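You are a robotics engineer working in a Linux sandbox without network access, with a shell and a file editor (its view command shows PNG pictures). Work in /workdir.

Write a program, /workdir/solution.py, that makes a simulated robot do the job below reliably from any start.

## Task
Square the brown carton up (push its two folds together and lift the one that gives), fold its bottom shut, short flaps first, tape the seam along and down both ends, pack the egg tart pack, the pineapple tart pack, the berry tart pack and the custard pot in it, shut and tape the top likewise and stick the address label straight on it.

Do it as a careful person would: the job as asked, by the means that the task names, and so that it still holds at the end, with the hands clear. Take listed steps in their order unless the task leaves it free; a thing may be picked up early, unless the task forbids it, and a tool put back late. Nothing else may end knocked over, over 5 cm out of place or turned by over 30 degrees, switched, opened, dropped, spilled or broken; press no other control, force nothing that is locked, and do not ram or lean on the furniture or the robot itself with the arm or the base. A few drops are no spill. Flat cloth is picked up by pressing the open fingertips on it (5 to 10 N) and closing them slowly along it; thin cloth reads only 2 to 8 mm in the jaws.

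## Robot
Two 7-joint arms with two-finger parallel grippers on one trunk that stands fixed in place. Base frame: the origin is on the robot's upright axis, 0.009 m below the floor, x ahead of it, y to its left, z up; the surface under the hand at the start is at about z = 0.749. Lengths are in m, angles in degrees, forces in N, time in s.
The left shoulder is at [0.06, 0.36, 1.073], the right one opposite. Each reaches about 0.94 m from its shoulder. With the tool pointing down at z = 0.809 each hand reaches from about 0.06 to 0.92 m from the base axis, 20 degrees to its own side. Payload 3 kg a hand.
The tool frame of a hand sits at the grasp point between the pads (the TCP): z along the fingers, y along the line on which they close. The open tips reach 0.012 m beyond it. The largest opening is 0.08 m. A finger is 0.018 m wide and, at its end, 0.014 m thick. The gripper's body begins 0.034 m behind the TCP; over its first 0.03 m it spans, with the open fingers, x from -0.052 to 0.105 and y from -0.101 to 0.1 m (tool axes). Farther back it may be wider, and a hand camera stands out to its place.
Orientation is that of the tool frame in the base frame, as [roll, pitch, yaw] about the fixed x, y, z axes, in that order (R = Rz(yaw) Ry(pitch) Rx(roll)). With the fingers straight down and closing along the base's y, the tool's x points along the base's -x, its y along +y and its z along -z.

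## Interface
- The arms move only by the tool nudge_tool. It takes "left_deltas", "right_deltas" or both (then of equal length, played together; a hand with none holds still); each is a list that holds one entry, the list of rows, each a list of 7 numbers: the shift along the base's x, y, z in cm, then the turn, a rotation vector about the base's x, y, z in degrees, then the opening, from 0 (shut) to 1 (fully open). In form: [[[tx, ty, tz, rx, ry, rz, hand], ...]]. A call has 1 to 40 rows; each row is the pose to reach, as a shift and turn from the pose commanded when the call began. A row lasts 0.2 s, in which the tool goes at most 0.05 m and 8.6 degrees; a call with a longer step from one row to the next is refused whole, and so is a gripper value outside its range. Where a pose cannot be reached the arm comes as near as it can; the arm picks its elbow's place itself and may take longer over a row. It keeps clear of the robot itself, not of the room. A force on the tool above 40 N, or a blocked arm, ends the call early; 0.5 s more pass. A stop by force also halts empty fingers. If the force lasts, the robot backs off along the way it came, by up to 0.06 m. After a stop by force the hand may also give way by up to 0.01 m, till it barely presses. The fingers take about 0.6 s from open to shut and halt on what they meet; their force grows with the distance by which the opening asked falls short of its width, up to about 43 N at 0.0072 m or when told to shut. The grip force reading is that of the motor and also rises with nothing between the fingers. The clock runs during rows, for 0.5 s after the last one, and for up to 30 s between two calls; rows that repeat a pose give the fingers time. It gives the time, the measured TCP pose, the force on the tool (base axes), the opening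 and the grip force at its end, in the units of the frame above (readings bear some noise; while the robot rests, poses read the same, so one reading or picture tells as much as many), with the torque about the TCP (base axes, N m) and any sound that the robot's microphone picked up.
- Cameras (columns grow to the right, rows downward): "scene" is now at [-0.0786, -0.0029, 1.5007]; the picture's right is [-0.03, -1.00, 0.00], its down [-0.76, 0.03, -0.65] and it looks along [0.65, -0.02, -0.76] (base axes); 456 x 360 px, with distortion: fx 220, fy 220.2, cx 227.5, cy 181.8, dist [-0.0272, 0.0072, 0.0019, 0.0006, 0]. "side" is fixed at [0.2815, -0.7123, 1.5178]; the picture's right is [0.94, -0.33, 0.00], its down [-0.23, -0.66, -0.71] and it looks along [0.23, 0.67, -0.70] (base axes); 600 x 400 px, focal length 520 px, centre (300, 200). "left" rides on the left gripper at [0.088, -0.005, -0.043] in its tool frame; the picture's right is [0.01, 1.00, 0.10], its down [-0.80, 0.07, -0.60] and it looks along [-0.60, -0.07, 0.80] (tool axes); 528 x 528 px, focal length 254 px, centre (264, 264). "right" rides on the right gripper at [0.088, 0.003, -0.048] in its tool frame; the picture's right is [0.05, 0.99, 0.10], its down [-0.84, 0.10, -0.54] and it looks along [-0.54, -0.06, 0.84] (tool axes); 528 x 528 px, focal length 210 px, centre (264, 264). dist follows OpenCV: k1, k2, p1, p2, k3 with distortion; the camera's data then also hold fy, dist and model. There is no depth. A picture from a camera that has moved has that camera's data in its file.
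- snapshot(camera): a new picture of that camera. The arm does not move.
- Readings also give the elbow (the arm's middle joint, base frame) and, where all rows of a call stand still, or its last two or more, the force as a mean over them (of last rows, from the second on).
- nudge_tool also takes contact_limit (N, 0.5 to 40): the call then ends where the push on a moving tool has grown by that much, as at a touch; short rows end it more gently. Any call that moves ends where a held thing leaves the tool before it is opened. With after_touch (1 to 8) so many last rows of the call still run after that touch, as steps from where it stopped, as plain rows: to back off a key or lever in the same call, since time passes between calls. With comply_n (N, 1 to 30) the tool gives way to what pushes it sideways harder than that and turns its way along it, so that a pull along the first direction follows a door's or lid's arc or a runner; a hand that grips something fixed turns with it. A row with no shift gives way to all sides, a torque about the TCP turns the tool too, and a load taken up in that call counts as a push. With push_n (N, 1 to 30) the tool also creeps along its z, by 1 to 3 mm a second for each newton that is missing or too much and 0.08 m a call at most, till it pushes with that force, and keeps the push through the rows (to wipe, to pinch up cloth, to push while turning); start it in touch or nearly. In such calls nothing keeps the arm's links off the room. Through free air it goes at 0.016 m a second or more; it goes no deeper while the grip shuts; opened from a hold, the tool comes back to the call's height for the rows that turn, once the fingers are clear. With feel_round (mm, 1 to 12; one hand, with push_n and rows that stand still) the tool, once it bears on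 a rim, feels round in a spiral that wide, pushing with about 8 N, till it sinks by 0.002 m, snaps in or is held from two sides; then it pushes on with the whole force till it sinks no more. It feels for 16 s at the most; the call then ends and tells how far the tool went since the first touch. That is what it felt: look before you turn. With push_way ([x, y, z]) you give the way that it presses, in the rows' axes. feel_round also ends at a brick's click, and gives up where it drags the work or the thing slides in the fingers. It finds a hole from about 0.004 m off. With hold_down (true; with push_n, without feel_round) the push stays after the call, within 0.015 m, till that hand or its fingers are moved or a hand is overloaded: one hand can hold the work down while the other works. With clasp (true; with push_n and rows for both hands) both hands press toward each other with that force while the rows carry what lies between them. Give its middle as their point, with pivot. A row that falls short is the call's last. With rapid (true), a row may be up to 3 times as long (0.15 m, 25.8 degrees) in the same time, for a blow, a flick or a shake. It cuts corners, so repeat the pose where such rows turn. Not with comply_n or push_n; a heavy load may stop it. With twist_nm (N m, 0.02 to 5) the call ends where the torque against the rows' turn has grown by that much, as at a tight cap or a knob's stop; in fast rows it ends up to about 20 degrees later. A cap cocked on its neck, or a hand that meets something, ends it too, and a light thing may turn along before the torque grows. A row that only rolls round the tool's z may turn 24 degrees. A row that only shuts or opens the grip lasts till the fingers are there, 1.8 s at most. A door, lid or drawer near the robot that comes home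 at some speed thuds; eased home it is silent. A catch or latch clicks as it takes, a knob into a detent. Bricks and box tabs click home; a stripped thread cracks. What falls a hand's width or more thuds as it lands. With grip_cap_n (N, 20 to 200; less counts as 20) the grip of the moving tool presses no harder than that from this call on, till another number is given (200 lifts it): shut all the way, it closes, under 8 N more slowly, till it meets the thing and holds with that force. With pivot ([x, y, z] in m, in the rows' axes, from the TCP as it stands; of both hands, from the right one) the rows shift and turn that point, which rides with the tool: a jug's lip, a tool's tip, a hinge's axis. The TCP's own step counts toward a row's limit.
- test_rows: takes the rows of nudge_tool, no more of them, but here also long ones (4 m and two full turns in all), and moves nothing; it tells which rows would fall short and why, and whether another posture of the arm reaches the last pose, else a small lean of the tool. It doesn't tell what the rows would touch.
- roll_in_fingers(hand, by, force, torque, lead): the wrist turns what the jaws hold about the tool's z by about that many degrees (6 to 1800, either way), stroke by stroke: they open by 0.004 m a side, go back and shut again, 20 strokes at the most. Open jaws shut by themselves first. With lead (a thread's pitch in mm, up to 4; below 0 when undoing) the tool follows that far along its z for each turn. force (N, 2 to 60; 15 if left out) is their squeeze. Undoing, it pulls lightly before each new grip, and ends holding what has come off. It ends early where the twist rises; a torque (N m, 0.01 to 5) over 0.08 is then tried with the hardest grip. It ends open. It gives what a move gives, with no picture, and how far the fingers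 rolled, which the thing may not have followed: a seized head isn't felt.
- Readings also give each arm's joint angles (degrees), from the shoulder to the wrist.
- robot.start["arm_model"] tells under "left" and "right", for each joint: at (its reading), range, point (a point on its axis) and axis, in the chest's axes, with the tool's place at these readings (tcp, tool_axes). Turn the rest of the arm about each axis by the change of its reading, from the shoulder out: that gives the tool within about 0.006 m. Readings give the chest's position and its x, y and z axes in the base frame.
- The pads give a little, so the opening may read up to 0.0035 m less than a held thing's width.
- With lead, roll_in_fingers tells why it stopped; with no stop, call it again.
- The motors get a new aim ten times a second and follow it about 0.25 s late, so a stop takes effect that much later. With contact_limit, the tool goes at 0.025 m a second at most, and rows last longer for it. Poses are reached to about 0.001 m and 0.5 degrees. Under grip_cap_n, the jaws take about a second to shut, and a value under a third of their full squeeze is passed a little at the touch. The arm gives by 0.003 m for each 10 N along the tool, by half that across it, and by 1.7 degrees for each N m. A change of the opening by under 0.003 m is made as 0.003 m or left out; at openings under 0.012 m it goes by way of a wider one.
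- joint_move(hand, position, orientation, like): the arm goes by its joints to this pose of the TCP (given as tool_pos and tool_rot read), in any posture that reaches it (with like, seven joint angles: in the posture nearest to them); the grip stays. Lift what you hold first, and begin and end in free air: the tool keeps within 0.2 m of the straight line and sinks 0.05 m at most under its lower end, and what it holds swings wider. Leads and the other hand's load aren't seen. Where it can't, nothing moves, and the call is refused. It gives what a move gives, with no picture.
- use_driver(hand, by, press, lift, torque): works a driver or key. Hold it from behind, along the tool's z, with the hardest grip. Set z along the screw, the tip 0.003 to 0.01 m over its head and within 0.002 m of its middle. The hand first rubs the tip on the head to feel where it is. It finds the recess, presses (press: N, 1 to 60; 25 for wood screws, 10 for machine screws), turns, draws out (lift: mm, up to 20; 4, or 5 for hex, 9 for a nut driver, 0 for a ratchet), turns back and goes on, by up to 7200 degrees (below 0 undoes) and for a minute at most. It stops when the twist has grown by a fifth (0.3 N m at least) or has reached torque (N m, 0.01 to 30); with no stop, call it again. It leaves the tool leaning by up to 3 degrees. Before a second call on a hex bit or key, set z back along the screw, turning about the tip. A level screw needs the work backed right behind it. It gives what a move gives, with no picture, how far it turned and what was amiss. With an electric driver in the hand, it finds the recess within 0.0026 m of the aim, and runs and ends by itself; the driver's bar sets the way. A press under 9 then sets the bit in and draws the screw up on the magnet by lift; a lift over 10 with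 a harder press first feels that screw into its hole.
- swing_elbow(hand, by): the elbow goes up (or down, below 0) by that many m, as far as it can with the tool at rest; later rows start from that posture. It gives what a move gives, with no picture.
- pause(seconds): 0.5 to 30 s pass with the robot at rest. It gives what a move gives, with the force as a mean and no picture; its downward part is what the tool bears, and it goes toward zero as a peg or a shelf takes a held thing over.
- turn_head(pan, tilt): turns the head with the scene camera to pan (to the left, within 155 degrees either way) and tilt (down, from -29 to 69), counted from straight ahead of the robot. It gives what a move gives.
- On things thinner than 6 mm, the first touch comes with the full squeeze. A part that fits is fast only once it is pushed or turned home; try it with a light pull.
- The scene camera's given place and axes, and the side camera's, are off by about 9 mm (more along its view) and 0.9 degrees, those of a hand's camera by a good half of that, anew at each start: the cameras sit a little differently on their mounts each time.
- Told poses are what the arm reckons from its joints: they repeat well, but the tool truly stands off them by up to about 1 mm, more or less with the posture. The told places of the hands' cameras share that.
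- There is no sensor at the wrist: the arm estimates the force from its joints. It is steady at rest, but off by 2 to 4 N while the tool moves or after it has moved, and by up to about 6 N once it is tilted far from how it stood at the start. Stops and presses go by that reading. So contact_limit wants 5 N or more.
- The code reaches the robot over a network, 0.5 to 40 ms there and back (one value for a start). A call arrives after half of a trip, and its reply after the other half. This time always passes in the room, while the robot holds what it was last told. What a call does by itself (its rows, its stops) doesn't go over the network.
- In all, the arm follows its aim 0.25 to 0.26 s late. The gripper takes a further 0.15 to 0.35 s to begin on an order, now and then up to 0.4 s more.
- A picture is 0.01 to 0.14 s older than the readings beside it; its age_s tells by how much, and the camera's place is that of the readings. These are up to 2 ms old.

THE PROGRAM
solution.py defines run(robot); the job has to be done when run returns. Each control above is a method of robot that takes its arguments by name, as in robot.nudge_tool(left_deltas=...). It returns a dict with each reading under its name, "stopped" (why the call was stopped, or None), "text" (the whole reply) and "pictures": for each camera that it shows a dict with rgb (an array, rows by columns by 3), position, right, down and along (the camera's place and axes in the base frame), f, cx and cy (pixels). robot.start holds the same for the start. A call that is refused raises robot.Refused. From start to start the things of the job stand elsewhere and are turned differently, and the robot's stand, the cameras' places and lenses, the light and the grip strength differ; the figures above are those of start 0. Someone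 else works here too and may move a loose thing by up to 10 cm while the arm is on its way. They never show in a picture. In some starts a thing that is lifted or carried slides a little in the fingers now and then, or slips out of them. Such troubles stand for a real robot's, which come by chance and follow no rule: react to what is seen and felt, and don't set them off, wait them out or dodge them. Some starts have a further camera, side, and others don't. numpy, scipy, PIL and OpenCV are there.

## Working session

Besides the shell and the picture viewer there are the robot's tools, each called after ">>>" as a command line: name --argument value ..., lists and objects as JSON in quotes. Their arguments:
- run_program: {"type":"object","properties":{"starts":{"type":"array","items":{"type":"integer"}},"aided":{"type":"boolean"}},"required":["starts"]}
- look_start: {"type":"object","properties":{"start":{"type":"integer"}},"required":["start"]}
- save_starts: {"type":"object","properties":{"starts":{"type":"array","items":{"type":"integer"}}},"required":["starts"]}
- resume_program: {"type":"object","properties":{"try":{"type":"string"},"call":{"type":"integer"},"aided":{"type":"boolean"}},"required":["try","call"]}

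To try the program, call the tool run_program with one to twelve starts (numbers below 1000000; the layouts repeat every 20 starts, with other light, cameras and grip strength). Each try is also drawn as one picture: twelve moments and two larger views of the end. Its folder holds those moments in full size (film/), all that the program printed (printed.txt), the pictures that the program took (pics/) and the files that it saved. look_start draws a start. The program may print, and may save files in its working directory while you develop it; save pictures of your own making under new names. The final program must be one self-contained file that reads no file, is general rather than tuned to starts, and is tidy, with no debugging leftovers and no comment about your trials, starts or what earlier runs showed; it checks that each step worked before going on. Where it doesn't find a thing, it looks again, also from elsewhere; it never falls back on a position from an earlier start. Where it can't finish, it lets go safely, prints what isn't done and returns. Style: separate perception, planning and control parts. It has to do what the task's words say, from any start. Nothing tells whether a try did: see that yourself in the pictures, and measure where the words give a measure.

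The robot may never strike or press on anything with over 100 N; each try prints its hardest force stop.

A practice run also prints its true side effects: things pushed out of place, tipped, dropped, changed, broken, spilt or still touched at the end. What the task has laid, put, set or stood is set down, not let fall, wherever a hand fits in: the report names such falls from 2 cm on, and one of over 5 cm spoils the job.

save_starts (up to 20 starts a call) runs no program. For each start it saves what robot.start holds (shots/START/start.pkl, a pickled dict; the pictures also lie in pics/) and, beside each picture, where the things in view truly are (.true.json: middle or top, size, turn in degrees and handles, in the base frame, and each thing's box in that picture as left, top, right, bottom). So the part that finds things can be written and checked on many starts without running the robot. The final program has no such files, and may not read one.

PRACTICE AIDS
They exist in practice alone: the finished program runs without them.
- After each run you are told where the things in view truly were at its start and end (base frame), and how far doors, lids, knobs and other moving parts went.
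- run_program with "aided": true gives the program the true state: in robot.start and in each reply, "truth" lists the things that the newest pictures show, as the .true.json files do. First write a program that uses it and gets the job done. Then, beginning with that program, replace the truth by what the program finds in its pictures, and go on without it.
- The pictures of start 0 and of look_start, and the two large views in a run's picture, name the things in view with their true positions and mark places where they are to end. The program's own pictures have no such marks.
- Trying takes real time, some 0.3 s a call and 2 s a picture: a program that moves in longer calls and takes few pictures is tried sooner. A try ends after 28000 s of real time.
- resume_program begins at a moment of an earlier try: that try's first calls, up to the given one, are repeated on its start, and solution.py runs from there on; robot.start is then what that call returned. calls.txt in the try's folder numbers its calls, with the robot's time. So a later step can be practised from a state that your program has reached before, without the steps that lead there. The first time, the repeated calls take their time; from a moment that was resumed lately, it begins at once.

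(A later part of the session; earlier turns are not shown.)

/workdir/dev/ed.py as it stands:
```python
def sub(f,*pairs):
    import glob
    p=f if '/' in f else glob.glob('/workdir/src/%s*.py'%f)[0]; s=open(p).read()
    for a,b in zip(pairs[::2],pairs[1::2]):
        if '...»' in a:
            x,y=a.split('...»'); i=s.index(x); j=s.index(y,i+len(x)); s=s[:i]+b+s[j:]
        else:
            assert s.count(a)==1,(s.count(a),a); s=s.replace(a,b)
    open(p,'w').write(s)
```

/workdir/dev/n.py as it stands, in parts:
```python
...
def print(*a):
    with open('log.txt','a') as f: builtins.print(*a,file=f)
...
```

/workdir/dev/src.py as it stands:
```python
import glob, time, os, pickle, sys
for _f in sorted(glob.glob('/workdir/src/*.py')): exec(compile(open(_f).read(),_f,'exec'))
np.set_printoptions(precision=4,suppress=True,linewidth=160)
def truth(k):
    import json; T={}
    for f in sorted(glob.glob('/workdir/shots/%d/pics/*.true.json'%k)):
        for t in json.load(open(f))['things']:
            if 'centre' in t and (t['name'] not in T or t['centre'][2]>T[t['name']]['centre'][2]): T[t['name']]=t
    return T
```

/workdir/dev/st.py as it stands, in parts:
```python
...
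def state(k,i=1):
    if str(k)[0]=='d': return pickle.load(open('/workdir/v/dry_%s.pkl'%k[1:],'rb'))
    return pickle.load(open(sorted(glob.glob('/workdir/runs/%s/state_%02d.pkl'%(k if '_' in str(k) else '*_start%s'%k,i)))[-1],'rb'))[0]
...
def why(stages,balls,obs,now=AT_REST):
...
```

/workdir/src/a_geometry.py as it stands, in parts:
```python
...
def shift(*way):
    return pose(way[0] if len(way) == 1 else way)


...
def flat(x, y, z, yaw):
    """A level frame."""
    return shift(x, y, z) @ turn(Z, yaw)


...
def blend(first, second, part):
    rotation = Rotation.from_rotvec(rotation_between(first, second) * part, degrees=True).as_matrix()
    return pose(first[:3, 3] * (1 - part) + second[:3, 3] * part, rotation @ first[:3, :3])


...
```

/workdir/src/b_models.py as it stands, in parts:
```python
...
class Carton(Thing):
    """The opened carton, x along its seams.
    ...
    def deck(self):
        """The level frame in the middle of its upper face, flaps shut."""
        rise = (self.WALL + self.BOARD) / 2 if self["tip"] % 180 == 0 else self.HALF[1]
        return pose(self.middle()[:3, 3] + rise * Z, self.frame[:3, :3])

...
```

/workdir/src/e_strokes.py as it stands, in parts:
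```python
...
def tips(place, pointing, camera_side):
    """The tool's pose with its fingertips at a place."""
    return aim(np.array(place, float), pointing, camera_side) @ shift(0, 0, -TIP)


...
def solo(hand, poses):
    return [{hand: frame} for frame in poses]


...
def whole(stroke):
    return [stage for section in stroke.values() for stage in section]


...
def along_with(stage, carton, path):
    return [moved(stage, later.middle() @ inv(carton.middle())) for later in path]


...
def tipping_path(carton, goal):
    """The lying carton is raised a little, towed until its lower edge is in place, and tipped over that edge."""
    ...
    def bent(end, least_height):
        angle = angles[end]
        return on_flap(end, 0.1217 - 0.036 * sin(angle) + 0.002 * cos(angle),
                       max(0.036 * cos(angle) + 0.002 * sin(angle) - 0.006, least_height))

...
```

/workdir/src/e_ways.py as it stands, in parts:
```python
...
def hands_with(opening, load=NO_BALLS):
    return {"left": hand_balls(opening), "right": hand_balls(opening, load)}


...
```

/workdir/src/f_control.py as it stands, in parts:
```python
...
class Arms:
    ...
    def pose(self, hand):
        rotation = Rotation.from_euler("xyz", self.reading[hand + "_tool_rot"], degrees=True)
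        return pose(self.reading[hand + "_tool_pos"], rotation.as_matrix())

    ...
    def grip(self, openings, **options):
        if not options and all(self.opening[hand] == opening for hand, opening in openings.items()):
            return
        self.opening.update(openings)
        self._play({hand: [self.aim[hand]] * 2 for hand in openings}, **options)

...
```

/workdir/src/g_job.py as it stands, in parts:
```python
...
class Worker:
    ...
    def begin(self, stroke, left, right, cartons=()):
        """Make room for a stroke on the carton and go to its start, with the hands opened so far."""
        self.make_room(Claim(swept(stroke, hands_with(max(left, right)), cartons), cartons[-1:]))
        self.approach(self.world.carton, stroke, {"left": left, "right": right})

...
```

```bash
cd /workdir && cat dev/dryrun.py dev/run.py; grep -n "def tipping" -A22 bak/071_next.py | head -50; grep -n "def plan_stroke" -A42 src/d_planning.py
```

```text
"""offline whole-job planning test from saved states: dryrun.py run_dir[:first] ..."""
from src import *
import src, traceback
V=os.environ.get('V')
class Fake:
    class Refused(Exception): pass
    def __init__(s,job): s.job=job; a=job.arms; s.q=a.joints(); s.cmd=dict(a.aim); s.w={h:a.width(h) for h in HANDS}; s.t=0; s.notes=[]
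    def where(s):
        fr=[f for f in traceback.extract_stack() if 'g_job' in f.filename][-1]; return fr.name+':'+fr.line.replace('arms.','').replace('stroke','').replace('self.','').replace('"','')[:22]
    def read(s):
        r={'stopped':None,'heard':'rip, '*9+'snap'*('[stage]' in s.where() or 'cut' in s.where())}; w=s.where()
        for h in HANDS:
            r[h+'_tool_pos']=s.cmd[h][:3,3]; r[h+'_tool_rot']=Rotation.from_matrix(s.cmd[h][:3,:3]).as_euler('xyz',degrees=True)
            r[h+'_joint angles']=s.q[h]; r[h+'_gripper_width']=s.w[h]; r[h+'_grip_force']=9; r[h+'_wrist_force']=20*unit((s.cmd[h]-s.cmd[OTHER[h]])[:3,3])*('squeeze' in w or '[carry' in w or '[lower' in w)
        return r
    def check(s,h,Q,travel):
        W=s.job.world; C,R=body_balls(h,Q,hand_balls(s.w[h],W.load(h))); w=s.where()
        obs=[('fixed%d'%i,[b]) for i,b in enumerate(W.fixed) if (i or travel) and not (i==2 and 'peel' in w)]+[(t.name[:3],t.blocks()) for t in W.loose()+[W.carton]*(travel or 'take' in w or 'set_down' in w) if not (('take' in w or 'set_down' in w) and t is s.job.cur)]
        for n,B in obs:
            c=clearance(C,R,B).min()
            if c<-.001: s.notes.append('%s-%s%.0f@%s'%(h[0],n,1000*c,w))
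    def nudge_tool(s,**a):
        for h in HANDS:
            if h+'_deltas' in a:
                rows=np.array(a[h+'_deltas'][0]); P=[pose(s.cmd[h][:3,3]+r[:3]/100,Rotation.from_rotvec(r[3:6],degrees=True).as_matrix()@s.cmd[h][:3,:3]) for r in rows]
                Q,miss=follow(h,s.q[h][None],P); Q=Q[0]; m=np.minimum(Q-JOINT_LOW,JOINT_HIGH-Q).min()
                if miss[0]>.002 or m<2: s.notes.append('%s-reach%.0f,%.0f@%s'%(h[0],1000*miss[0],m,s.where()))
                s.q[h],s.cmd[h],s.w[h]=Q[-1],P[-1],rows[-1,6]*WIDEST; W=s.job.world
                for t in W.loose()+[t for t,_ in W.held.values() if t is not W.label]:
                    if s.job.hand_with(t)==h or min(b.distance(P[-1][:3,3]) for b in t.blocks())<0: s.w[h]=max(s.w[h],t['width'])
                s.check(h,Q,False)
        s.t+=.2*len(rows)+.5; return s.read()
    def joint_move(s,hand,like,**a):
        s.check(hand,np.linspace(s.q[hand],like,20),True); s.q[hand]=np.array(like); s.cmd[hand]=tool_pose(hand,s.q[hand]); s.t+=2; return s.read()
    def pause(s,seconds): s.t+=seconds; return s.read()
Eyes.views=lambda s,c:[]; Eyes.still_there=lambda *a,**k:True; src.recognise=lambda *a,**k:True
src.fits_best=lambda *a:True; src.taped_length=lambda v,f,l:l
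for n in ('measure_hold',): setattr(Eyes,n,lambda *a,**k:False)
t0_,s0_=Worker.take,Worker.set_down
def take(s,t,*a,**k): s.cur=t; return t0_(s,t,*a,**k)
def set_down(s,t,f,*a,**k): s.cur=t; s.arms.robot.notes.append('>'+t.name[:3]); return s0_(s,t,f,*a,**k)
Worker.take,Worker.set_down=take,set_down
def dry(name,first=1):
    old,_,T=pickle.load(open('/workdir/runs/%s/state_%02d.pkl'%(name,first),'rb')); t0=time.time()
    class R: start=old.arms.reading
    job=Job(R); 
    for k,v in vars(job.world).items(): vars(old.world).setdefault(k,v)
    vars(job).update(vars(old)); job.arms.robot=F=Fake(job); job.cur=None; out=name
    if first==1 and not os.environ.get('KEEP'): 
        job.eyes.survey=lambda:0; job.survey(); del job.eyes.survey; out+=' W%s L%s%.0f'%((1000*at(inv(WORK_PLACE),job.work_place[:3,3])[:2]).round(),(1000*at(inv(job.work_place),job.lying_place[:3,3])[:2]).round(),yaw_of(job.lying_place))
    for i,(n,step) in enumerate(job.steps()+[('clear',job.clear_up)]):
        if i>=first:
            t1=time.time()
            try: step()
            except Trouble as e: F.notes.append('TROUBLE %s <%s>'%(e,' '.join(f.name for f in traceback.extract_tb(e.__traceback__)[1:]))); i=-i
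            if time.time()-t1>12: F.notes.append('%ds'%(time.time()-t1))
            if F.notes: out+=' |%d '%abs(i)+' '.join(dict.fromkeys(F.notes)); F.notes=[]
            if i<0: break
    print(out,'t%d (%ds)'%(F.t,time.time()-t0),flush=True); job.arms.robot=None; pickle.dump(job,open('/workdir/v/dry_%s.pkl'%name.split('start')[1],'wb'))
if __name__=='__main__':
    for a in sys.argv[1:]:
        a=a.split(':'); dry(a[0] if '_' in a[0] else sorted(glob.glob('/workdir/runs/*_start%s/state_01.pkl'%a[0]))[-1].split('/')[-2],*map(int,a[1:]))
"""dev wrapper: logs, state pickles, truth comparison"""
import sys; sys.path.insert(0,'/workdir/dev')
import src
from src import *
import traceback, copyreg
def log(*a):
    with open('log.txt','a') as f: print(*a,file=f)
class Spy:
    def __init__(s,robot): s.r=robot; s.start=robot.start; s.Refused=robot.Refused; s.last=robot.start; s.mute=0; s.n=0; s.T={}; s.seen={}; s.t=robot.start['time_s']
    def __getattr__(s,name):
        def call(**a):
            try: r=getattr(s.r,name)(**a)
            except s.Refused as e: log('  ! refused',name,str(e)[:60],*([a['hand'],s.last[a['hand']+'_joint angles'],np.round(a['like'])] if 'like' in a else [])); raise
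            s.n+=1; s.t=r.get('time_s',s.t); s.last={**s.last,**r}
            if name not in('snapshot',): s.seen={}
            for t in r.get('truth',[]): s.T[t['name']]=s.seen[t['name']]=t
            if s.mute: return r
            if name=='nudge_tool' or r.get('stopped') or r.get('heard') or a.get('seconds',0)>1:
                fr=[f for f in traceback.extract_stack() if 'g_job' in f.filename]; line=fr[-1].line.replace('arms.','').replace('stroke','').replace('self.','').replace('"','')[:34] if fr else ''
                ex={k[:28]:v for k,v in r.items() if not k.startswith(('left_','right_','chest','head','time','text','truth','pict')) and 'joints allow' not in k and 'so far' not in k and 'stopped in' not in k and v}
                if 'stopped' in ex: ex['stopped']=ex['stopped'].replace('stopped in ','').replace('the force on the tool changed by as much as was asked','touch').split('; the commanded')[0][:150]
                ang=' '.join(''.join(w[0] if w!='back' else 'k' for w in n.split()[2:])+'%.0f'%t['now'] for n,t in sorted(s.seen.items()) if abs(t.get('now',0))>2 and abs(t.get('now',0)-90)>2 and n.split()[-2:] not in (['back','wall'],['right','wall']))
                log('  .%d'%s.n,line,*['%s%s w%.1f'%(h[0].upper(),np.round(r[h+'_wrist_force']).astype(int).tolist(),1000*r[h+'_gripper_width'])+('g%.0f'%r[h+'_grip_force'])*(r[h+'_grip_force']>.5 and r[h+'_gripper_width']>.012) for h in HANDS if h+'_deltas' in a or name!='nudge_tool'],ang,'!'+str(ex) if ex else '')
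            return r
        return call
def true_frame(T,thing):
    g=lambda n: np.array(T[n]['centre']) if n in T else None
    if isinstance(thing,Carton):
        f,k,l,r=[g('brown carton'+n) for n in ('',' back wall',' left wall',' right wall')]
        c=(l+r)/2 if l is not None and r is not None else (f+k)/2 if f is not None and k is not None else None
        return None if c is None or 'brown carton' not in T else flat(*c,math.degrees(math.atan2(*(r-l)[1::-1])) if l is not None and r is not None else T['brown carton']['yaw'])
    t=T.get('brown carton' if isinstance(thing,Blank) else thing.name.replace('tape','red tape'))
    return t and flat(*t['centre'],t.get('yaw',0)+90*isinstance(thing,Label))@shift(.08*isinstance(thing,Blank),0,0)
def err(T,thing):
    F=true_frame(T,thing)
    if F is None: return 'no truth'
    return 'err %.1f,%.1f,%.1f'%(*1000*at(inv(F),thing.frame[:3,3])[:2],wrap(yaw_of(thing.frame)-yaw_of(F),thing.period)*(thing.period>20))
def instrument(spy,job):
    scores=[]; f0,r0,v0,s0,p0,u0=src.fit,src.recognise,Eyes.views,Eyes.still_there,Arms.reach,Arms.plan
    def fit(*a,**k): r=f0(*a,**k); scores.append(r); return r
    def dump(tag,thing,views,free):
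        pickle.dump(dict(thing=thing.but(),free=free,others=job.world.hiding(thing),T=dict(spy.T),corr=job.eyes.corrections,views=[{k:v for k,v in w.__dict__.items() if k in('camera','rgb','lens','told','covered')} for w in views]),open('%s_%04d.pkl'%(tag,spy.n),'wb'))
    def recognise(world,thing,views,freedoms=PLACE,anywhere=False):
        if len(views)<5: dump('look',thing,views,freedoms)
        scores.clear(); before=thing.but(); ok=r0(world,thing,views,freedoms,anywhere)
        if len(views)<5 or not ok: log(' see#%d'%spy.n,thing.name[:9],''.join(v.camera[0] for v in views),*['%.2f'%r[1] for r in scores],'moved %.0f'%(1000*thing.offset_from(before)),err(spy.T,thing),*['%s=%.3g'%(m,thing[m]) for m in freedoms if m in thing.measures],'' if ok else '! FAILED')
        return ok
    def still(self,thing,cameras,*a):
        V=[]; self.views=lambda c:(V.extend(v0(self,c)),V)[1]; scores.clear(); ok=s0(self,thing,cameras,*a); del self.views; b=max(scores,key=lambda r:r[1])
        if not ok or b[1]<.6 or isinstance(thing,Blank): dump('still',thing,V,PLACE)
        log(' still#%d'%spy.n,thing.name[:9],'%.2f'%b[1],'off %.0f'%(1000*b[0].offset_from(thing)),err(spy.T,thing),'' if ok else '! NO'); return ok
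    t0=src.taped_length; tiles=[]
    def taped(views,face,length):
        r=t0(views,face,length); log(' taped %.0f/%.0f'%(1000*r,1000*length))
        if length<.1:
            v=max(views,key=lambda v:unit(v.frame[:3,3]-face[:3,3])@face[:3,2]); g=np.stack(np.meshgrid(np.arange(-.01,.11,.001),np.arange(-.06,.06,.001),[0],indexing='ij'),-1)[:,:,0]
            tiles.append(cv2.remap(v.rgb,np.float32(v.project(at(face,g))),None,cv2.INTER_LINEAR)); cv2.imwrite('ends.png',np.hstack(tiles)[...,::-1])
        return r
    src.taped_length=taped
    c0=src.calibrate
    def calibrate(views):
        pickle.dump(dict(T=dict(spy.T),views=[{k:v for k,v in w.__dict__.items() if k in('camera','rgb','lens','told','covered')} for w in views]),open('survey_%04d.pkl'%spy.n,'wb')); return c0(views)
    src.calibrate=calibrate
    last=[0]
    def plan(self,stages,alone=False):
        r=u0(self,stages,alone)
        if not alone: last[0]=r[1]
        return r
    def reach(self,stages):
        try: p0(self,stages)
        finally:
            if last[0]>.55: log(' reach cost %.2f'%last[0])
    k0=Arms._call; slid={}
    def _call(self,control,**a):
        k0(self,control,**a)
        for hand,(thing,grip) in self.world.held.items():
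            t=spy.seen.get(thing.name.replace('tape','red tape'))
            if t and control!='snapshot' and not isinstance(thing,Label):
                c=at(thing.frame,0,0,.029 if isinstance(thing,Gun) else thing['height']/2); d=1000*(np.array(t['centre'])-c)@thing.frame[:3,:3]
                if norm(d-slid.get(thing.name,ORIGIN))>(5 if isinstance(thing,Gun) else 3): log('  ~slid',thing.name[:9],d.round(),'tilt',t.get('tilt'),'(%.0f)'%math.degrees(math.acos(min(1,thing.frame[2,2])))); slid[thing.name]=d
    Arms._call=_call
    src.fit,src.recognise,Eyes.still_there,Arms.reach,Arms.plan=fit,recognise,still,reach,plan
    src.print=lambda *a:(log('!!',*a),print(*a))
def save(job,spy,i):
    r=job.arms.robot; job.arms.robot=None; rd=job.arms.reading; job.arms.reading={k:v for k,v in rd.items() if k!='pictures'}
    pickle.dump((job,spy.n,spy.T),open('state_%02d.pkl'%i,'wb')); job.arms.robot=r; job.arms.reading=rd
def main(robot,first=0,last=99,state=None,attempts=2):
    spy=Spy(robot); job=Job(spy); t0=time.time(); src.ATTEMPTS=attempts
    if state:
        job,spy.n,spy.T=pickle.load(open('/workdir/runs/%s/state_%02d.pkl'%(state,first),'rb')); job.arms.robot=spy
    instrument(spy,job)
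    for i,(name,step) in enumerate(job.steps()):
        if first<=i<=last:
            log('== %d %s @%d t%.0f (%ds)'%(i,name,spy.n,spy.t,time.time()-t0))
            try: job.attempt(step)
            except Trouble as e: log('!!! gave up',e); print('gave up at',i,name); save(job,spy,99); return
            except Exception: log('!!!',traceback.format_exc()[-900:]); print('crash at',i); save(job,spy,99); return
            if i==0:
                W=job.world; log(' h %.4f'%W.height,'(%.4f)'%(spy.T['brown carton']['centre'][2]-.002) if spy.T else '','work',job.work_place[:2,3],*[t.name[:3]+err(spy.T,t)[3:] for t in W.goods+[W.gun,W.label,W.carton]])
            save(job,spy,i+1)
    if last>50: log('== 30 clear up @%d'%spy.n); job.attempt(job.clear_up); job.attempt(job.arms.park)
    log('== end @%d t%.0f (%ds)'%(spy.n,spy.t,time.time()-t0))
def exp(robot,state,i,n=0):
    """experiment from any moment, with the job saved before step i"""
    spy=Spy(robot); job,_,spy.T=pickle.load(open('/workdir/runs/%s/state_%02d.pkl'%(state,i),'rb')); spy.n=n
    job.arms.__init__(spy,job.world); instrument(spy,job); k=[0]
    def snap(*cams):
        for c in cams or ['scene']: cv2.imwrite('x%02d_%s.png'%(k[0],c),spy.snapshot(camera=c)['pictures'][c]['rgb'][...,::-1])
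        k[0]+=1
    def tr(*names): log('    T',*[(n[-9:],t.get('centre'),t.get('yaw'),t.get('tilt'),t.get('now')) for n in names for t in [spy.seen.get(n,{})]])
    return job,job.arms,job.world,snap,tr
1067:def tipping(carton, goal):
1068-    """The right hand takes the lying carton by its upper long flap and tips it onto its bottom."""
1069-    pinch = carton.deck() @ tips((0.075, 0.018 - carton.FLAP - carton.WALL / 2, -0.002), Y - X, -Y)
1070-    tip = along_with({"right": pinch}, carton, carry_path(carton, goal, 0.0005))
1071-    return {"near": solo("right", [pinch @ up(-0.08), pinch]), "tip": tip,
1072-            "leave": solo("right", [tip[-1]["right"] @ up(-0.08)])}
1073-
1074-
1075-def splaying(carton):
1076-    """Both hands bend the long top flaps outward, so that a hand fits between them."""
1077-    def on_flap(end, out, height):
1078-        return (carton.deck() @ tips((0, -end * out, height), -Z * cos(15) + end * Y * sin(15), -end * Y)
1079-                @ shift(-FINGER_HALF, 0, 0))
1080-
1081-    bend = [both(on_flap, 0.0815 + 0.055 * sin(angle) - 0.002 * cos(angle), 0.055 * cos(angle) + 0.002 * (sin(angle) - 1))
1082-            for angle in range(0, 91, 15)]
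1083-    return {"near": [both(on_flap, 0.065, 0.14), both(on_flap, 0.065, 0.056)], "bend": bend,
1084-            "leave": bend[:2:-1] + [both(on_flap, 0.11, 0.14)]}
1085-
1086-
1087-def folding_shorts(carton, angles, camera_sides=(-1, -1)):
1088-    """The inner finger of each hand bends a short flap in, to its angle ({end: angle})."""
1089-    def on_flap(end, out, height):
174:def plan_stroke(stages, joints, tool_balls, blocks, alone=False):
175-    """The best postures to follow stages from, and the cost. A hand that they don't name is parked."""
176-    rows = subdivide(stages, 0.04, 10)
177-    rated = {hand: rate_postures(hand, rows[hand], joints[hand], tool_balls[hand], blocks) for hand in rows}
178-    if not all(len(costs) for _, costs in rated.values()):
179-        return None, math.inf
180-    if alone:
181-        return {hand: rated[hand][0][0, 0] for hand in rows}, max(rated[hand][1][0] for hand in rows)
182-    options = {}
183-    for hand in HANDS:
184-        tracks, costs = rated.get(hand, (PARKED[None, None], np.zeros(1)))
185-        count = max(1, int((costs < costs[0] + 0.7).sum()))
186-        picks = np.unique((np.linspace(0, 1, 16) ** 2 * (count - 1)).astype(int))
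187-        options[hand] = [(tracks[i, 0], costs[i], body_balls(hand, tracks[i], tool_balls[hand])) for i in picks]
188-    best = None, math.inf
189-    for left, right in itertools.product(options["left"], options["right"]):
190-        cost = norm([left[1], right[1], shortfall(gap_between(left[2], right[2]).min() + 0.015, 0.08)], 4)
191-        if cost < best[1]:
192-            best = {hand: start for hand, start in zip(HANDS, (left[0], right[0])) if hand in rows}, cost
193-    return best
194-
195-
196-def arms_gap(joints, tool_balls):
197-    return gap_between(*(body_balls(hand, joints[hand], tool_balls[hand]) for hand in HANDS))
198-
199-
200-def plan_route(hand, start, goal, tool_balls, other_arm, blocks, caution):
201-    """Postures that lead from start to goal in straight joint moves, or None.
202-
203-    They keep margins from the things, the columns and the other arm; only close to its ends a route may be as tight
204-    as these are. A caution under 1 lessens the margins.
205-    """
206-    def room(joints):
207-        body = body_balls(hand, joints, tool_balls)
208-        return np.column_stack([clearance(*body, blocks + ROBOT_BLOCKS), column_gap(*body), gap_between(body, other_arm)])
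209-
210-    def free(joints):
211-        tight = [room_there - 0.003 + 0.001 * caution ** 2 * abs(joints - end).max(1, keepdims=True)
212-                 for end, room_there in zip(ends, room_at_ends)]
213-        return (room(joints) >= np.minimum(np.minimum(*tight), caution * np.array([0.035, 0.035, 0.1]))).all(1)
214-
215-    def leg_is_free(i, j):
216-        return free(np.linspace(nodes[i], nodes[j], int(abs(nodes[i] - nodes[j]).max() / 2.5) + 2)).all()
```

```bash
cd /workdir/dev && cat > tp2.py <<'E'
from st import *
def path(carton, goal, till=40):
    def on_edge(frame, angle):
        rise = (carton.WALL + carton.BOARD) / 2
        return carton.but(frame @ shift(0, carton.HALF[1] * sin(angle) + rise * (1 - cos(angle)), 0), tip=-270 - angle)
    towed = goal.frame @ inv(on_edge(pose(), 90).frame)
    return ([on_edge(up(.004)@blend(carton.frame, towed, part), 4 + (till-4) * part) for part in np.linspace(0, 1, 5)]
            + [on_edge(towed, angle) for angle in range(50, 91, 10)])
def tp(carton,goal,hand,till):
    e=END[hand]
    pinch = carton.deck() @ tips((e*0.075, 0.018 - carton.FLAP - carton.WALL / 2, -0.002), Y - e*X, -Y)
    tip = along_with({hand: pinch}, carton, path(carton, goal,till))
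    return {"near": solo(hand, [pinch @ up(-0.08), pinch]), "tip": tip, "leave": solo(hand, [tip[-1][hand] @ up(-0.08)])}
W=state(31).world
for w in ((0,0),(-.03,0),(0,-.04),(.015,-.06)):
  for l in ((.03,0),(.03,-10),(0,-20)):
    st=up(W.height)@WORK_PLACE@shift(*w,0); ly=st@flat(0,l[0],0,l[1])
    c=Carton().but(ly,tip=-270).bent('bottom',x=90,y=90); g=c.but(st,tip=-360)
    print(w,l,*[why(whole(tp(c,g,h,40)),hands_with(.04),W.fixed[:1]) for h in HANDS])
E
python3 tp2.py
```

```text
(0, 0) (0.03, 0) 0.50 l[j5=-152@14/20 link134 col85 miss0] 0.18 r[j4=151@6/20 link178 col84 miss0]
(0, 0) (0.03, -10) 1.25 l[j5=-163@2/20 link133 col64 miss0] 0.20 r[j4=160@0/20 link180 col43 miss0]
(0, 0) (0, -20) 15.54 l[j5=233@23/24 link-31 col38 miss0] 1.85 r[j4=170@0/24 link191 col-12 miss0]
(-0.03, 0) (0.03, 0) 0.89 l[j5=-158@2/20 link130 col50 miss0] 0.19 r[j4=153@6/20 link142 col76 miss0]
(-0.03, 0) (0.03, -10) 1.74 l[j5=-168@17/20 link97 col36 miss0] 0.25 r[j4=162@0/20 link166 col33 miss0]
(-0.03, 0) (0, -20) 2.44 l[j5=-165@3/24 link-15 col8 miss0] 2.18 r[j4=172@0/24 link189 col-16 miss1]
(0, -0.04) (0.03, 0) 0.33 l[j6=-16@19/20 link103 col83 miss0] 0.14 r[j4=157@6/20 link156 col52 miss0]
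(0, -0.04) (0.03, -10) 0.93 l[j5=-159@2/20 link122 col52 miss0] 0.55 r[j4=164@0/20 link171 col17 miss0]
(0, -0.04) (0, -20) 1.92 l[j5=-170@2/24 link123 col36 miss0] 3.38 r[j2=114@3/24 link3 col0 miss1]
(0.015, -0.06) (0.03, 0) 0.29 l[j6=-14@19/20 link92 col99 miss0] 0.14 r[j4=159@6/20 link149 col43 miss0]
(0.015, -0.06) (0.03, -10) 0.67 l[j5=-155@2/20 link120 col63 miss0] 0.66 r[j4=164@0/20 link175 col14 miss0]
(0.015, -0.06) (0, -20) 1.47 l[j5=-166@2/24 link126 col46 miss0] 3.07 r[j2=109@3/24 link4 col-13 miss1]
```

```bash
cd /workdir/dev && python3 - <<'E'
from ed import sub
sub('e_s','''    """The lying carton is raised a little, towed until its lower edge is in place, and tipped over that edge."""''',
'''    """The lying carton is raised until it hangs with its lower edge in place, and then tipped over that edge."""''',
'''    return ([on_edge(blend(carton.frame, towed, part), 6 + 14 * part) for part in np.linspace(0, 1, 4)]
            + [on_edge(towed, angle) for angle in range(30, 91, 10)])''',
'''    return ([on_edge(up(0.004) @ blend(carton.frame, towed, part), 4 + 36 * part) for part in np.linspace(0, 1, 5)]
            + [on_edge(up(0.001) @ towed, angle) for angle in range(50, 91, 10)])''',
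'''    """The left hand takes the lying...»

def splaying''','''    """The right hand takes the lying carton by its upper long flap and tips it onto its bottom."""
    pinch = carton.deck() @ tips((0.075, 0.018 - carton.FLAP - carton.WALL / 2, -0.002), Y - X, -Y)
    tip = along_with({"right": pinch}, carton, tipping_path(carton, goal))
    return {"near": solo("right", [pinch @ up(-0.08), pinch]), "tip": tip,
            "leave": solo("right", [tip[-1]["right"] @ up(-0.08)])}
''')
sub('g_','self.begin(stroke, 0.03, WIDEST, tipping_path','self.begin(stroke, WIDEST, 0.03, tipping_path','arms.grip({"left": 0}, grip_cap_n=20)','arms.grip({"right": 0}, grip_cap_n=20)','''            arms.grip({"left": 0.02})''','''            arms.grip({"right": 0.02})''')
E
python3 -c "import run"; cat lg ov
```

```text
#!/bin/bash
# dev/lg run first last : log of these steps, without uninformative lines
awk -v a=$2 -v b=$3 '/^== [0-9]/{s=$2} s>=a&&s<=b' /workdir/runs/$1/log.txt | grep -v "^  \.[0-9]* \(grip(openings\|eyes\.\|reach\)[^!]*$" | sed "s/move(\[//; s/\], [0-9.]*\(, settle=2\)\?)//; s/move(stages, speed)/roll/; s/{'heard': //; s/, /,/g; s/  */ /g" | cut -c1-${4:-170}
#!/bin/bash
# dev/ov run starts... : troubles only
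r=$1; shift; for k in "$@"; do echo "--- $k"; awk '/^== /{s=$2} /!!|! |slid|out of reach|stopped|reach cost 0.[789]|Error/{print s":"$0}' /workdir/runs/${r}_start$k/log.txt | grep -v "touch(\*\[down\]) .*hand): touch\|refused\|cut short\|slid.*\[ *-\?[01]\. *-\?[01]\. -[3-6]\.\]" | sed "s/ [a-z]\{2,3\}-\?[0-9]\+//g; s/, /,/g; s/  */ /g; s/the force on the tool passed its limit at//; s/(the readings.*//; s/'stopped': //" | cut -c1-150; done
```

>>> resume_program --try "072_start31" --call 303 --aided true

```text
start 31: the program ran to its end; ended at 572 s after 90 calls; force stops 0; side effects: none; picture: runs/077_start31/film.png
truly, at the start (base frame, m): brown carton middle [0.618, 0.074, 0.734], turned -96.0 degrees; egg tart pack middle [0.453, 0.247, 0.75], turned 69.0 degrees; brown carton inside top [0.574, 0.078, 0.816], turned -96.0 degrees; pineapple tart pack middle [0.699, 0.27, 0.75], turned -73.0 degrees; berry tart pack middle [0.545, 0.286, 0.75], turned -76.0 degrees; custard pot middle [0.785, 0.016, 0.76], turned 150.0 degrees; address label middle [0.846, -0.254, 0.808], turned -120.0 degrees; folded white t-shirt middle [0.606, 0.547, 0.782], turned -89.0 degrees; brown carton back wall middle [0.603, -0.085, 0.744], turned to 178.0 degrees (shut 90.0, open 0.0); brown carton back bottom flap middle [0.512, -0.077, 0.744], turned to 0.0 degrees (shut 90.0, open 0.0); folded white t-shirt middle [0.616, 0.555, 0.761], turned -88.0 degrees; red tape gun middle [0.608, -0.269, 0.762], turned -10.0 degrees; folded white t-shirt middle [0.613, 0.545, 0.742], turned -91.0 degrees; brown carton back top flap middle [0.693, -0.094, 0.744], turned to 0.0 degrees (shut 90.0, open 0.0); brown carton left bottom flap middle [0.535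, 0.122, 0.741], turned to 0.0 degrees (shut 90.0, open 0.0); brown carton left wall middle [0.622, 0.114, 0.741], turned to 2.0 degrees (shut 90.0, open 0.0)
truly, at the end (base frame, m): brown carton middle [0.655, -0.027, 0.785], turned -65.0 degrees; egg tart pack middle [0.453, 0.247, 0.75], turned 69.0 degrees; brown carton inside top [0.581, -0.062, 0.74], turned -65.0 degrees; pineapple tart pack middle [0.699, 0.27, 0.75], turned -73.0 degrees; berry tart pack middle [0.545, 0.286, 0.75], turned -76.0 degrees; custard pot middle [0.832, 0.052, 0.76], turned 151.0 degrees; address label middle [0.846, -0.254, 0.808], turned -120.0 degrees; brown carton left top flap middle [0.529, 0.047, 0.872], turned to -0.0 degrees (shut 90.0, open 0.0); brown carton back top flap middle [0.508, -0.098, 0.876], turned to 0.8 degrees (shut 90.0, open 0.0); brown carton right top flap middle [0.633, -0.173, 0.872], turned to -0.0 degrees (shut 90.0, open 0.0); brown carton front top flap middle [0.655, -0.027, 0.876], turned to -0.1 degrees (shut 90.0, open 0.0); brown carton left wall middle [0.529, 0.047, 0.785], turned to 89.2 degrees (shut 90.0, open 0.0); brown carton back wall middle [0.507, -0.098, 0.785], turned to 90.8 degrees (shut 90.0, open 0.0); brown carton right wall middle [0.633, -0.173, 0.785], turned to 89.2 degrees (shut 90.0, open 0.0); brown carton left bottom flap middle [0.547, 0.011, 0.738], turned to 89.9 degrees (shut 90.0, open 0.0); red tape gun middle [0.63, 0.138, 0.762], turned -30.0 degrees
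truly, parts that move: brown carton back wall turns from 90 (shut) to 0 (open) degrees: 178 at the start, 90.8 to 178 on the way, 90.8 at the end; brown carton back bottom flap turns from 90 (shut) to 0 (open) degrees: 0 at the start, 0 to 90.3 on the way, 90.2 at the end; brown carton back top flap turns from 90 (shut) to 0 (open) degrees: 0 at the start, 0 to 0.8 on the way, 0.8 at the end; brown carton left bottom flap turns from 90 (shut) to 0 (open) degrees: 0 at the start, 0 to 90 on the way, 89.9 at the end; brown carton left wall turns from 90 (shut) to 0 (open) degrees: 2 at the start, 2 to 89.2 on the way, 89.2 at the end; brown carton front top flap turns from 90 (shut) to 0 (open) degrees: 0.2 at the start, -0.1 to 0.2 on the way, -0.1 at the end; brown carton right top flap turns from 90 (shut) to 0 (open) degrees: -0 at the start, -0 to -0 on the way, -0 at the end; brown carton right wall turns from 90 (shut) to 0 (open) degrees: 89.2 at the start, 89.2 to 89.2 on the way, 89.2 at the end
```

```bash
cd /workdir/dev && ./lg 077_start31 0 99 200; (./dr 20 21 22 23 24 25 26 27 28 29 30 31 32 34 35 > /tmp/dr.txt 2>&1 &)
```

```text
 .304 R[-1,-1,-1] w30.4 
 .305 R[1,0,-2] w30.4 
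 still#310 carton 0.85 off 5 err 0.4,-0.6,0.3 
 .311 near R[2,-2,0] w30.4 
 .312 grip({right: 0},grip_cap_n=20) R[2,-2,0] w3.4 
 .313 tip],0.08,turning=25) R[-2,-1,1] w3.4 
 .314 grip({right: 0.02}) R[-1,0,1] w20.3 
 .315 leave]) R[-2,2,-2] w20.3 
 see#322 carton lrs 0.86 moved 3 err -0.2,0.4,-0.2 
 still#332 carton 0.61 off 1 err -0.2,0.4,-0.2 
 .333 near L[-1,3,2] w59.5 R[0,1,-1] w59.5 
 .334 squeeze L[-2,5,3] w59.5 R[1,-2,-1] w59.5 
 .335 squeeze L[-3,7,3] w59.5 R[2,-5,-1] w59.5 
 .336 carry],0.1,turning=25) L[0,8,2] w59.5 R[2,-4,-1] w59.5 
 .337 touch(*[lower],limit=10) L[0,8,2] w59.5 R[1,-4,-2] w59.5 
 .338 leave L[1,2,2] w59.5 R[0,3,-1] w59.5 
 see#347 carton lrs 0.85 moved 12 err -0.2,0.1,0.4 
 still#353 tape gun 0.74 off 0 err -0.4,0.2,-0.8 
 .354 near R[0,1,0] w49.7 
 still#356 tape gun 0.66 off 1 err -0.4,0.2,-0.8 
 .357 expect(not touch(*[down],limit=10 R[0,1,3] w49.7 
 still#359 tape gun 0.46 off 2 err -0.4,0.2,-0.8 
 .360 grip({hand: 0},grip_cap_n=200) R[-1,1,1] w22.1g23 
 .361 leave R[0,0,-5] w22.1g23 
 .363 near R[1,0,-4] w22.1g23 
 .364 touch(*[down]) R[-1,2,-2] w22.1g23 !{'stopped': 'row 11 (right hand): touch'}
 .365 grip({hand: opening}) R[-2,0,4] w49.9 
 .366 leave]) R[-2,3,0] w49.9 
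 see#368 tape gun r 0.74 moved 3 err -0.8,0.5,-0.8 
 still#378 carton 0.67 off 3 err -1.9,2.0,-0.3 
 .379 near L[0,2,0] w59.5 R[1,0,-1] w60.1 
 .380 squeeze L[1,5,1] w59.5 R[2,-2,-1] w60.1 
 .381 squeeze L[0,7,0] w59.5 R[2,-4,-1] w60.1 
 .382 carry],0.1,turning=25) L[-3,7,1] w59.5 R[3,-4,0] w60.1 
 .383 touch(*[lower],limit=10) L[-4,7,2] w59.5 R[3,-4,0] w60.1 
 .384 leave L[-1,2,0] w59.5 R[0,1,-2] w60.1 
 see#393 carton lrs 0.88 moved 29 err -0.3,0.3,-0.2 
```

```bash
sleep 560; cat /tmp/dr.txt
```

```text
069_start21 W[0. 0.] L[ 0. 10.]-64 |1 >tap |6 >tap |16 >tap |19 >tap t714 (21s)
069_start22 W[0. 0.] L[ 0. 30.]-64 |1 >tap |2 >cus |6 >tap |16 >tap |19 >tap t774 (30s)
070_start20 W[  0. -60.] L[ 0. 10.]-64 |1 >egg >tap |3 >tap |6 >tap |7 >tap |16 >tap |18 >tap |19 >tap t834 (63s)
069_start23 W[0. 0.] L[ 0. 30.]-64 |1 >cus |3 >tap |6 >tap |16 >tap |19 >tap t747 (26s)
070_start24 W[  0. -20.] L[ 0. 30.]-74 |1 >tap |2 >ber |3 >tap |6 >tap |7 >tap |8 >tap |16 >tap |19 >tap t843 (46s)
072_start25 W[ 15. -40.] L[ 0. 30.]-74 |1 >egg >tap |2 >tap |6 >tap |16 >tap |19 >tap t788 (57s)
071_start26 W[ 15. -20.] L[ 0. 30.]-64 |1 >egg >cus >tap |2 >ber |6 >tap |16 >tap |18 >tap |19 >tap t832 (46s)
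071_start27 W[0. 0.] L[ 0. 30.]-64 |1 >ber >tap |2 >pin >ber |6 >tap |16 >tap |19 >tap t796 (44s)
072_start28 W[0. 0.] L[-15.  30.]-74 |1 >tap |6 >tap |16 >tap |19 >tap t744 (27s)
071_start29 W[ 15. -20.] L[-15.  30.]-64 |1 >cus >tap |2 >egg |6 >tap |16 >tap |18 >tap |19 >tap t800 (39s)
071_start30 W[0. 0.] L[ 0. 30.]-64 |1 >ber |2 >cus |3 >tap |6 >tap |16 >tap |18 >tap |19 >tap t779 (38s)
072_start31 W[0. 0.] L[ 0. 30.]-74 |1 >cus >tap |6 >tap |16 >tap |19 >tap t734 (22s)
072_start32 W[15. -0.] L[ 0. 30.]-64 |2 >ber >cus |6 >tap |16 >tap t733 (27s)
072_start34 W[  0. -20.] L[ 0. 30.]-64 |1 >cus >tap |3 >tap |6 >tap |7 >tap |16 >tap |19 >tap t792 (33s)
072_start35 W[  0. -20.] L[ 0. 30.]-64 |1 >tap |6 >tap |16 >tap |18 >tap |19 >tap t747 (31s)
```

```bash
cd /workdir/dev && ./go 0 99 "" 3
```

```text
(no output)
```

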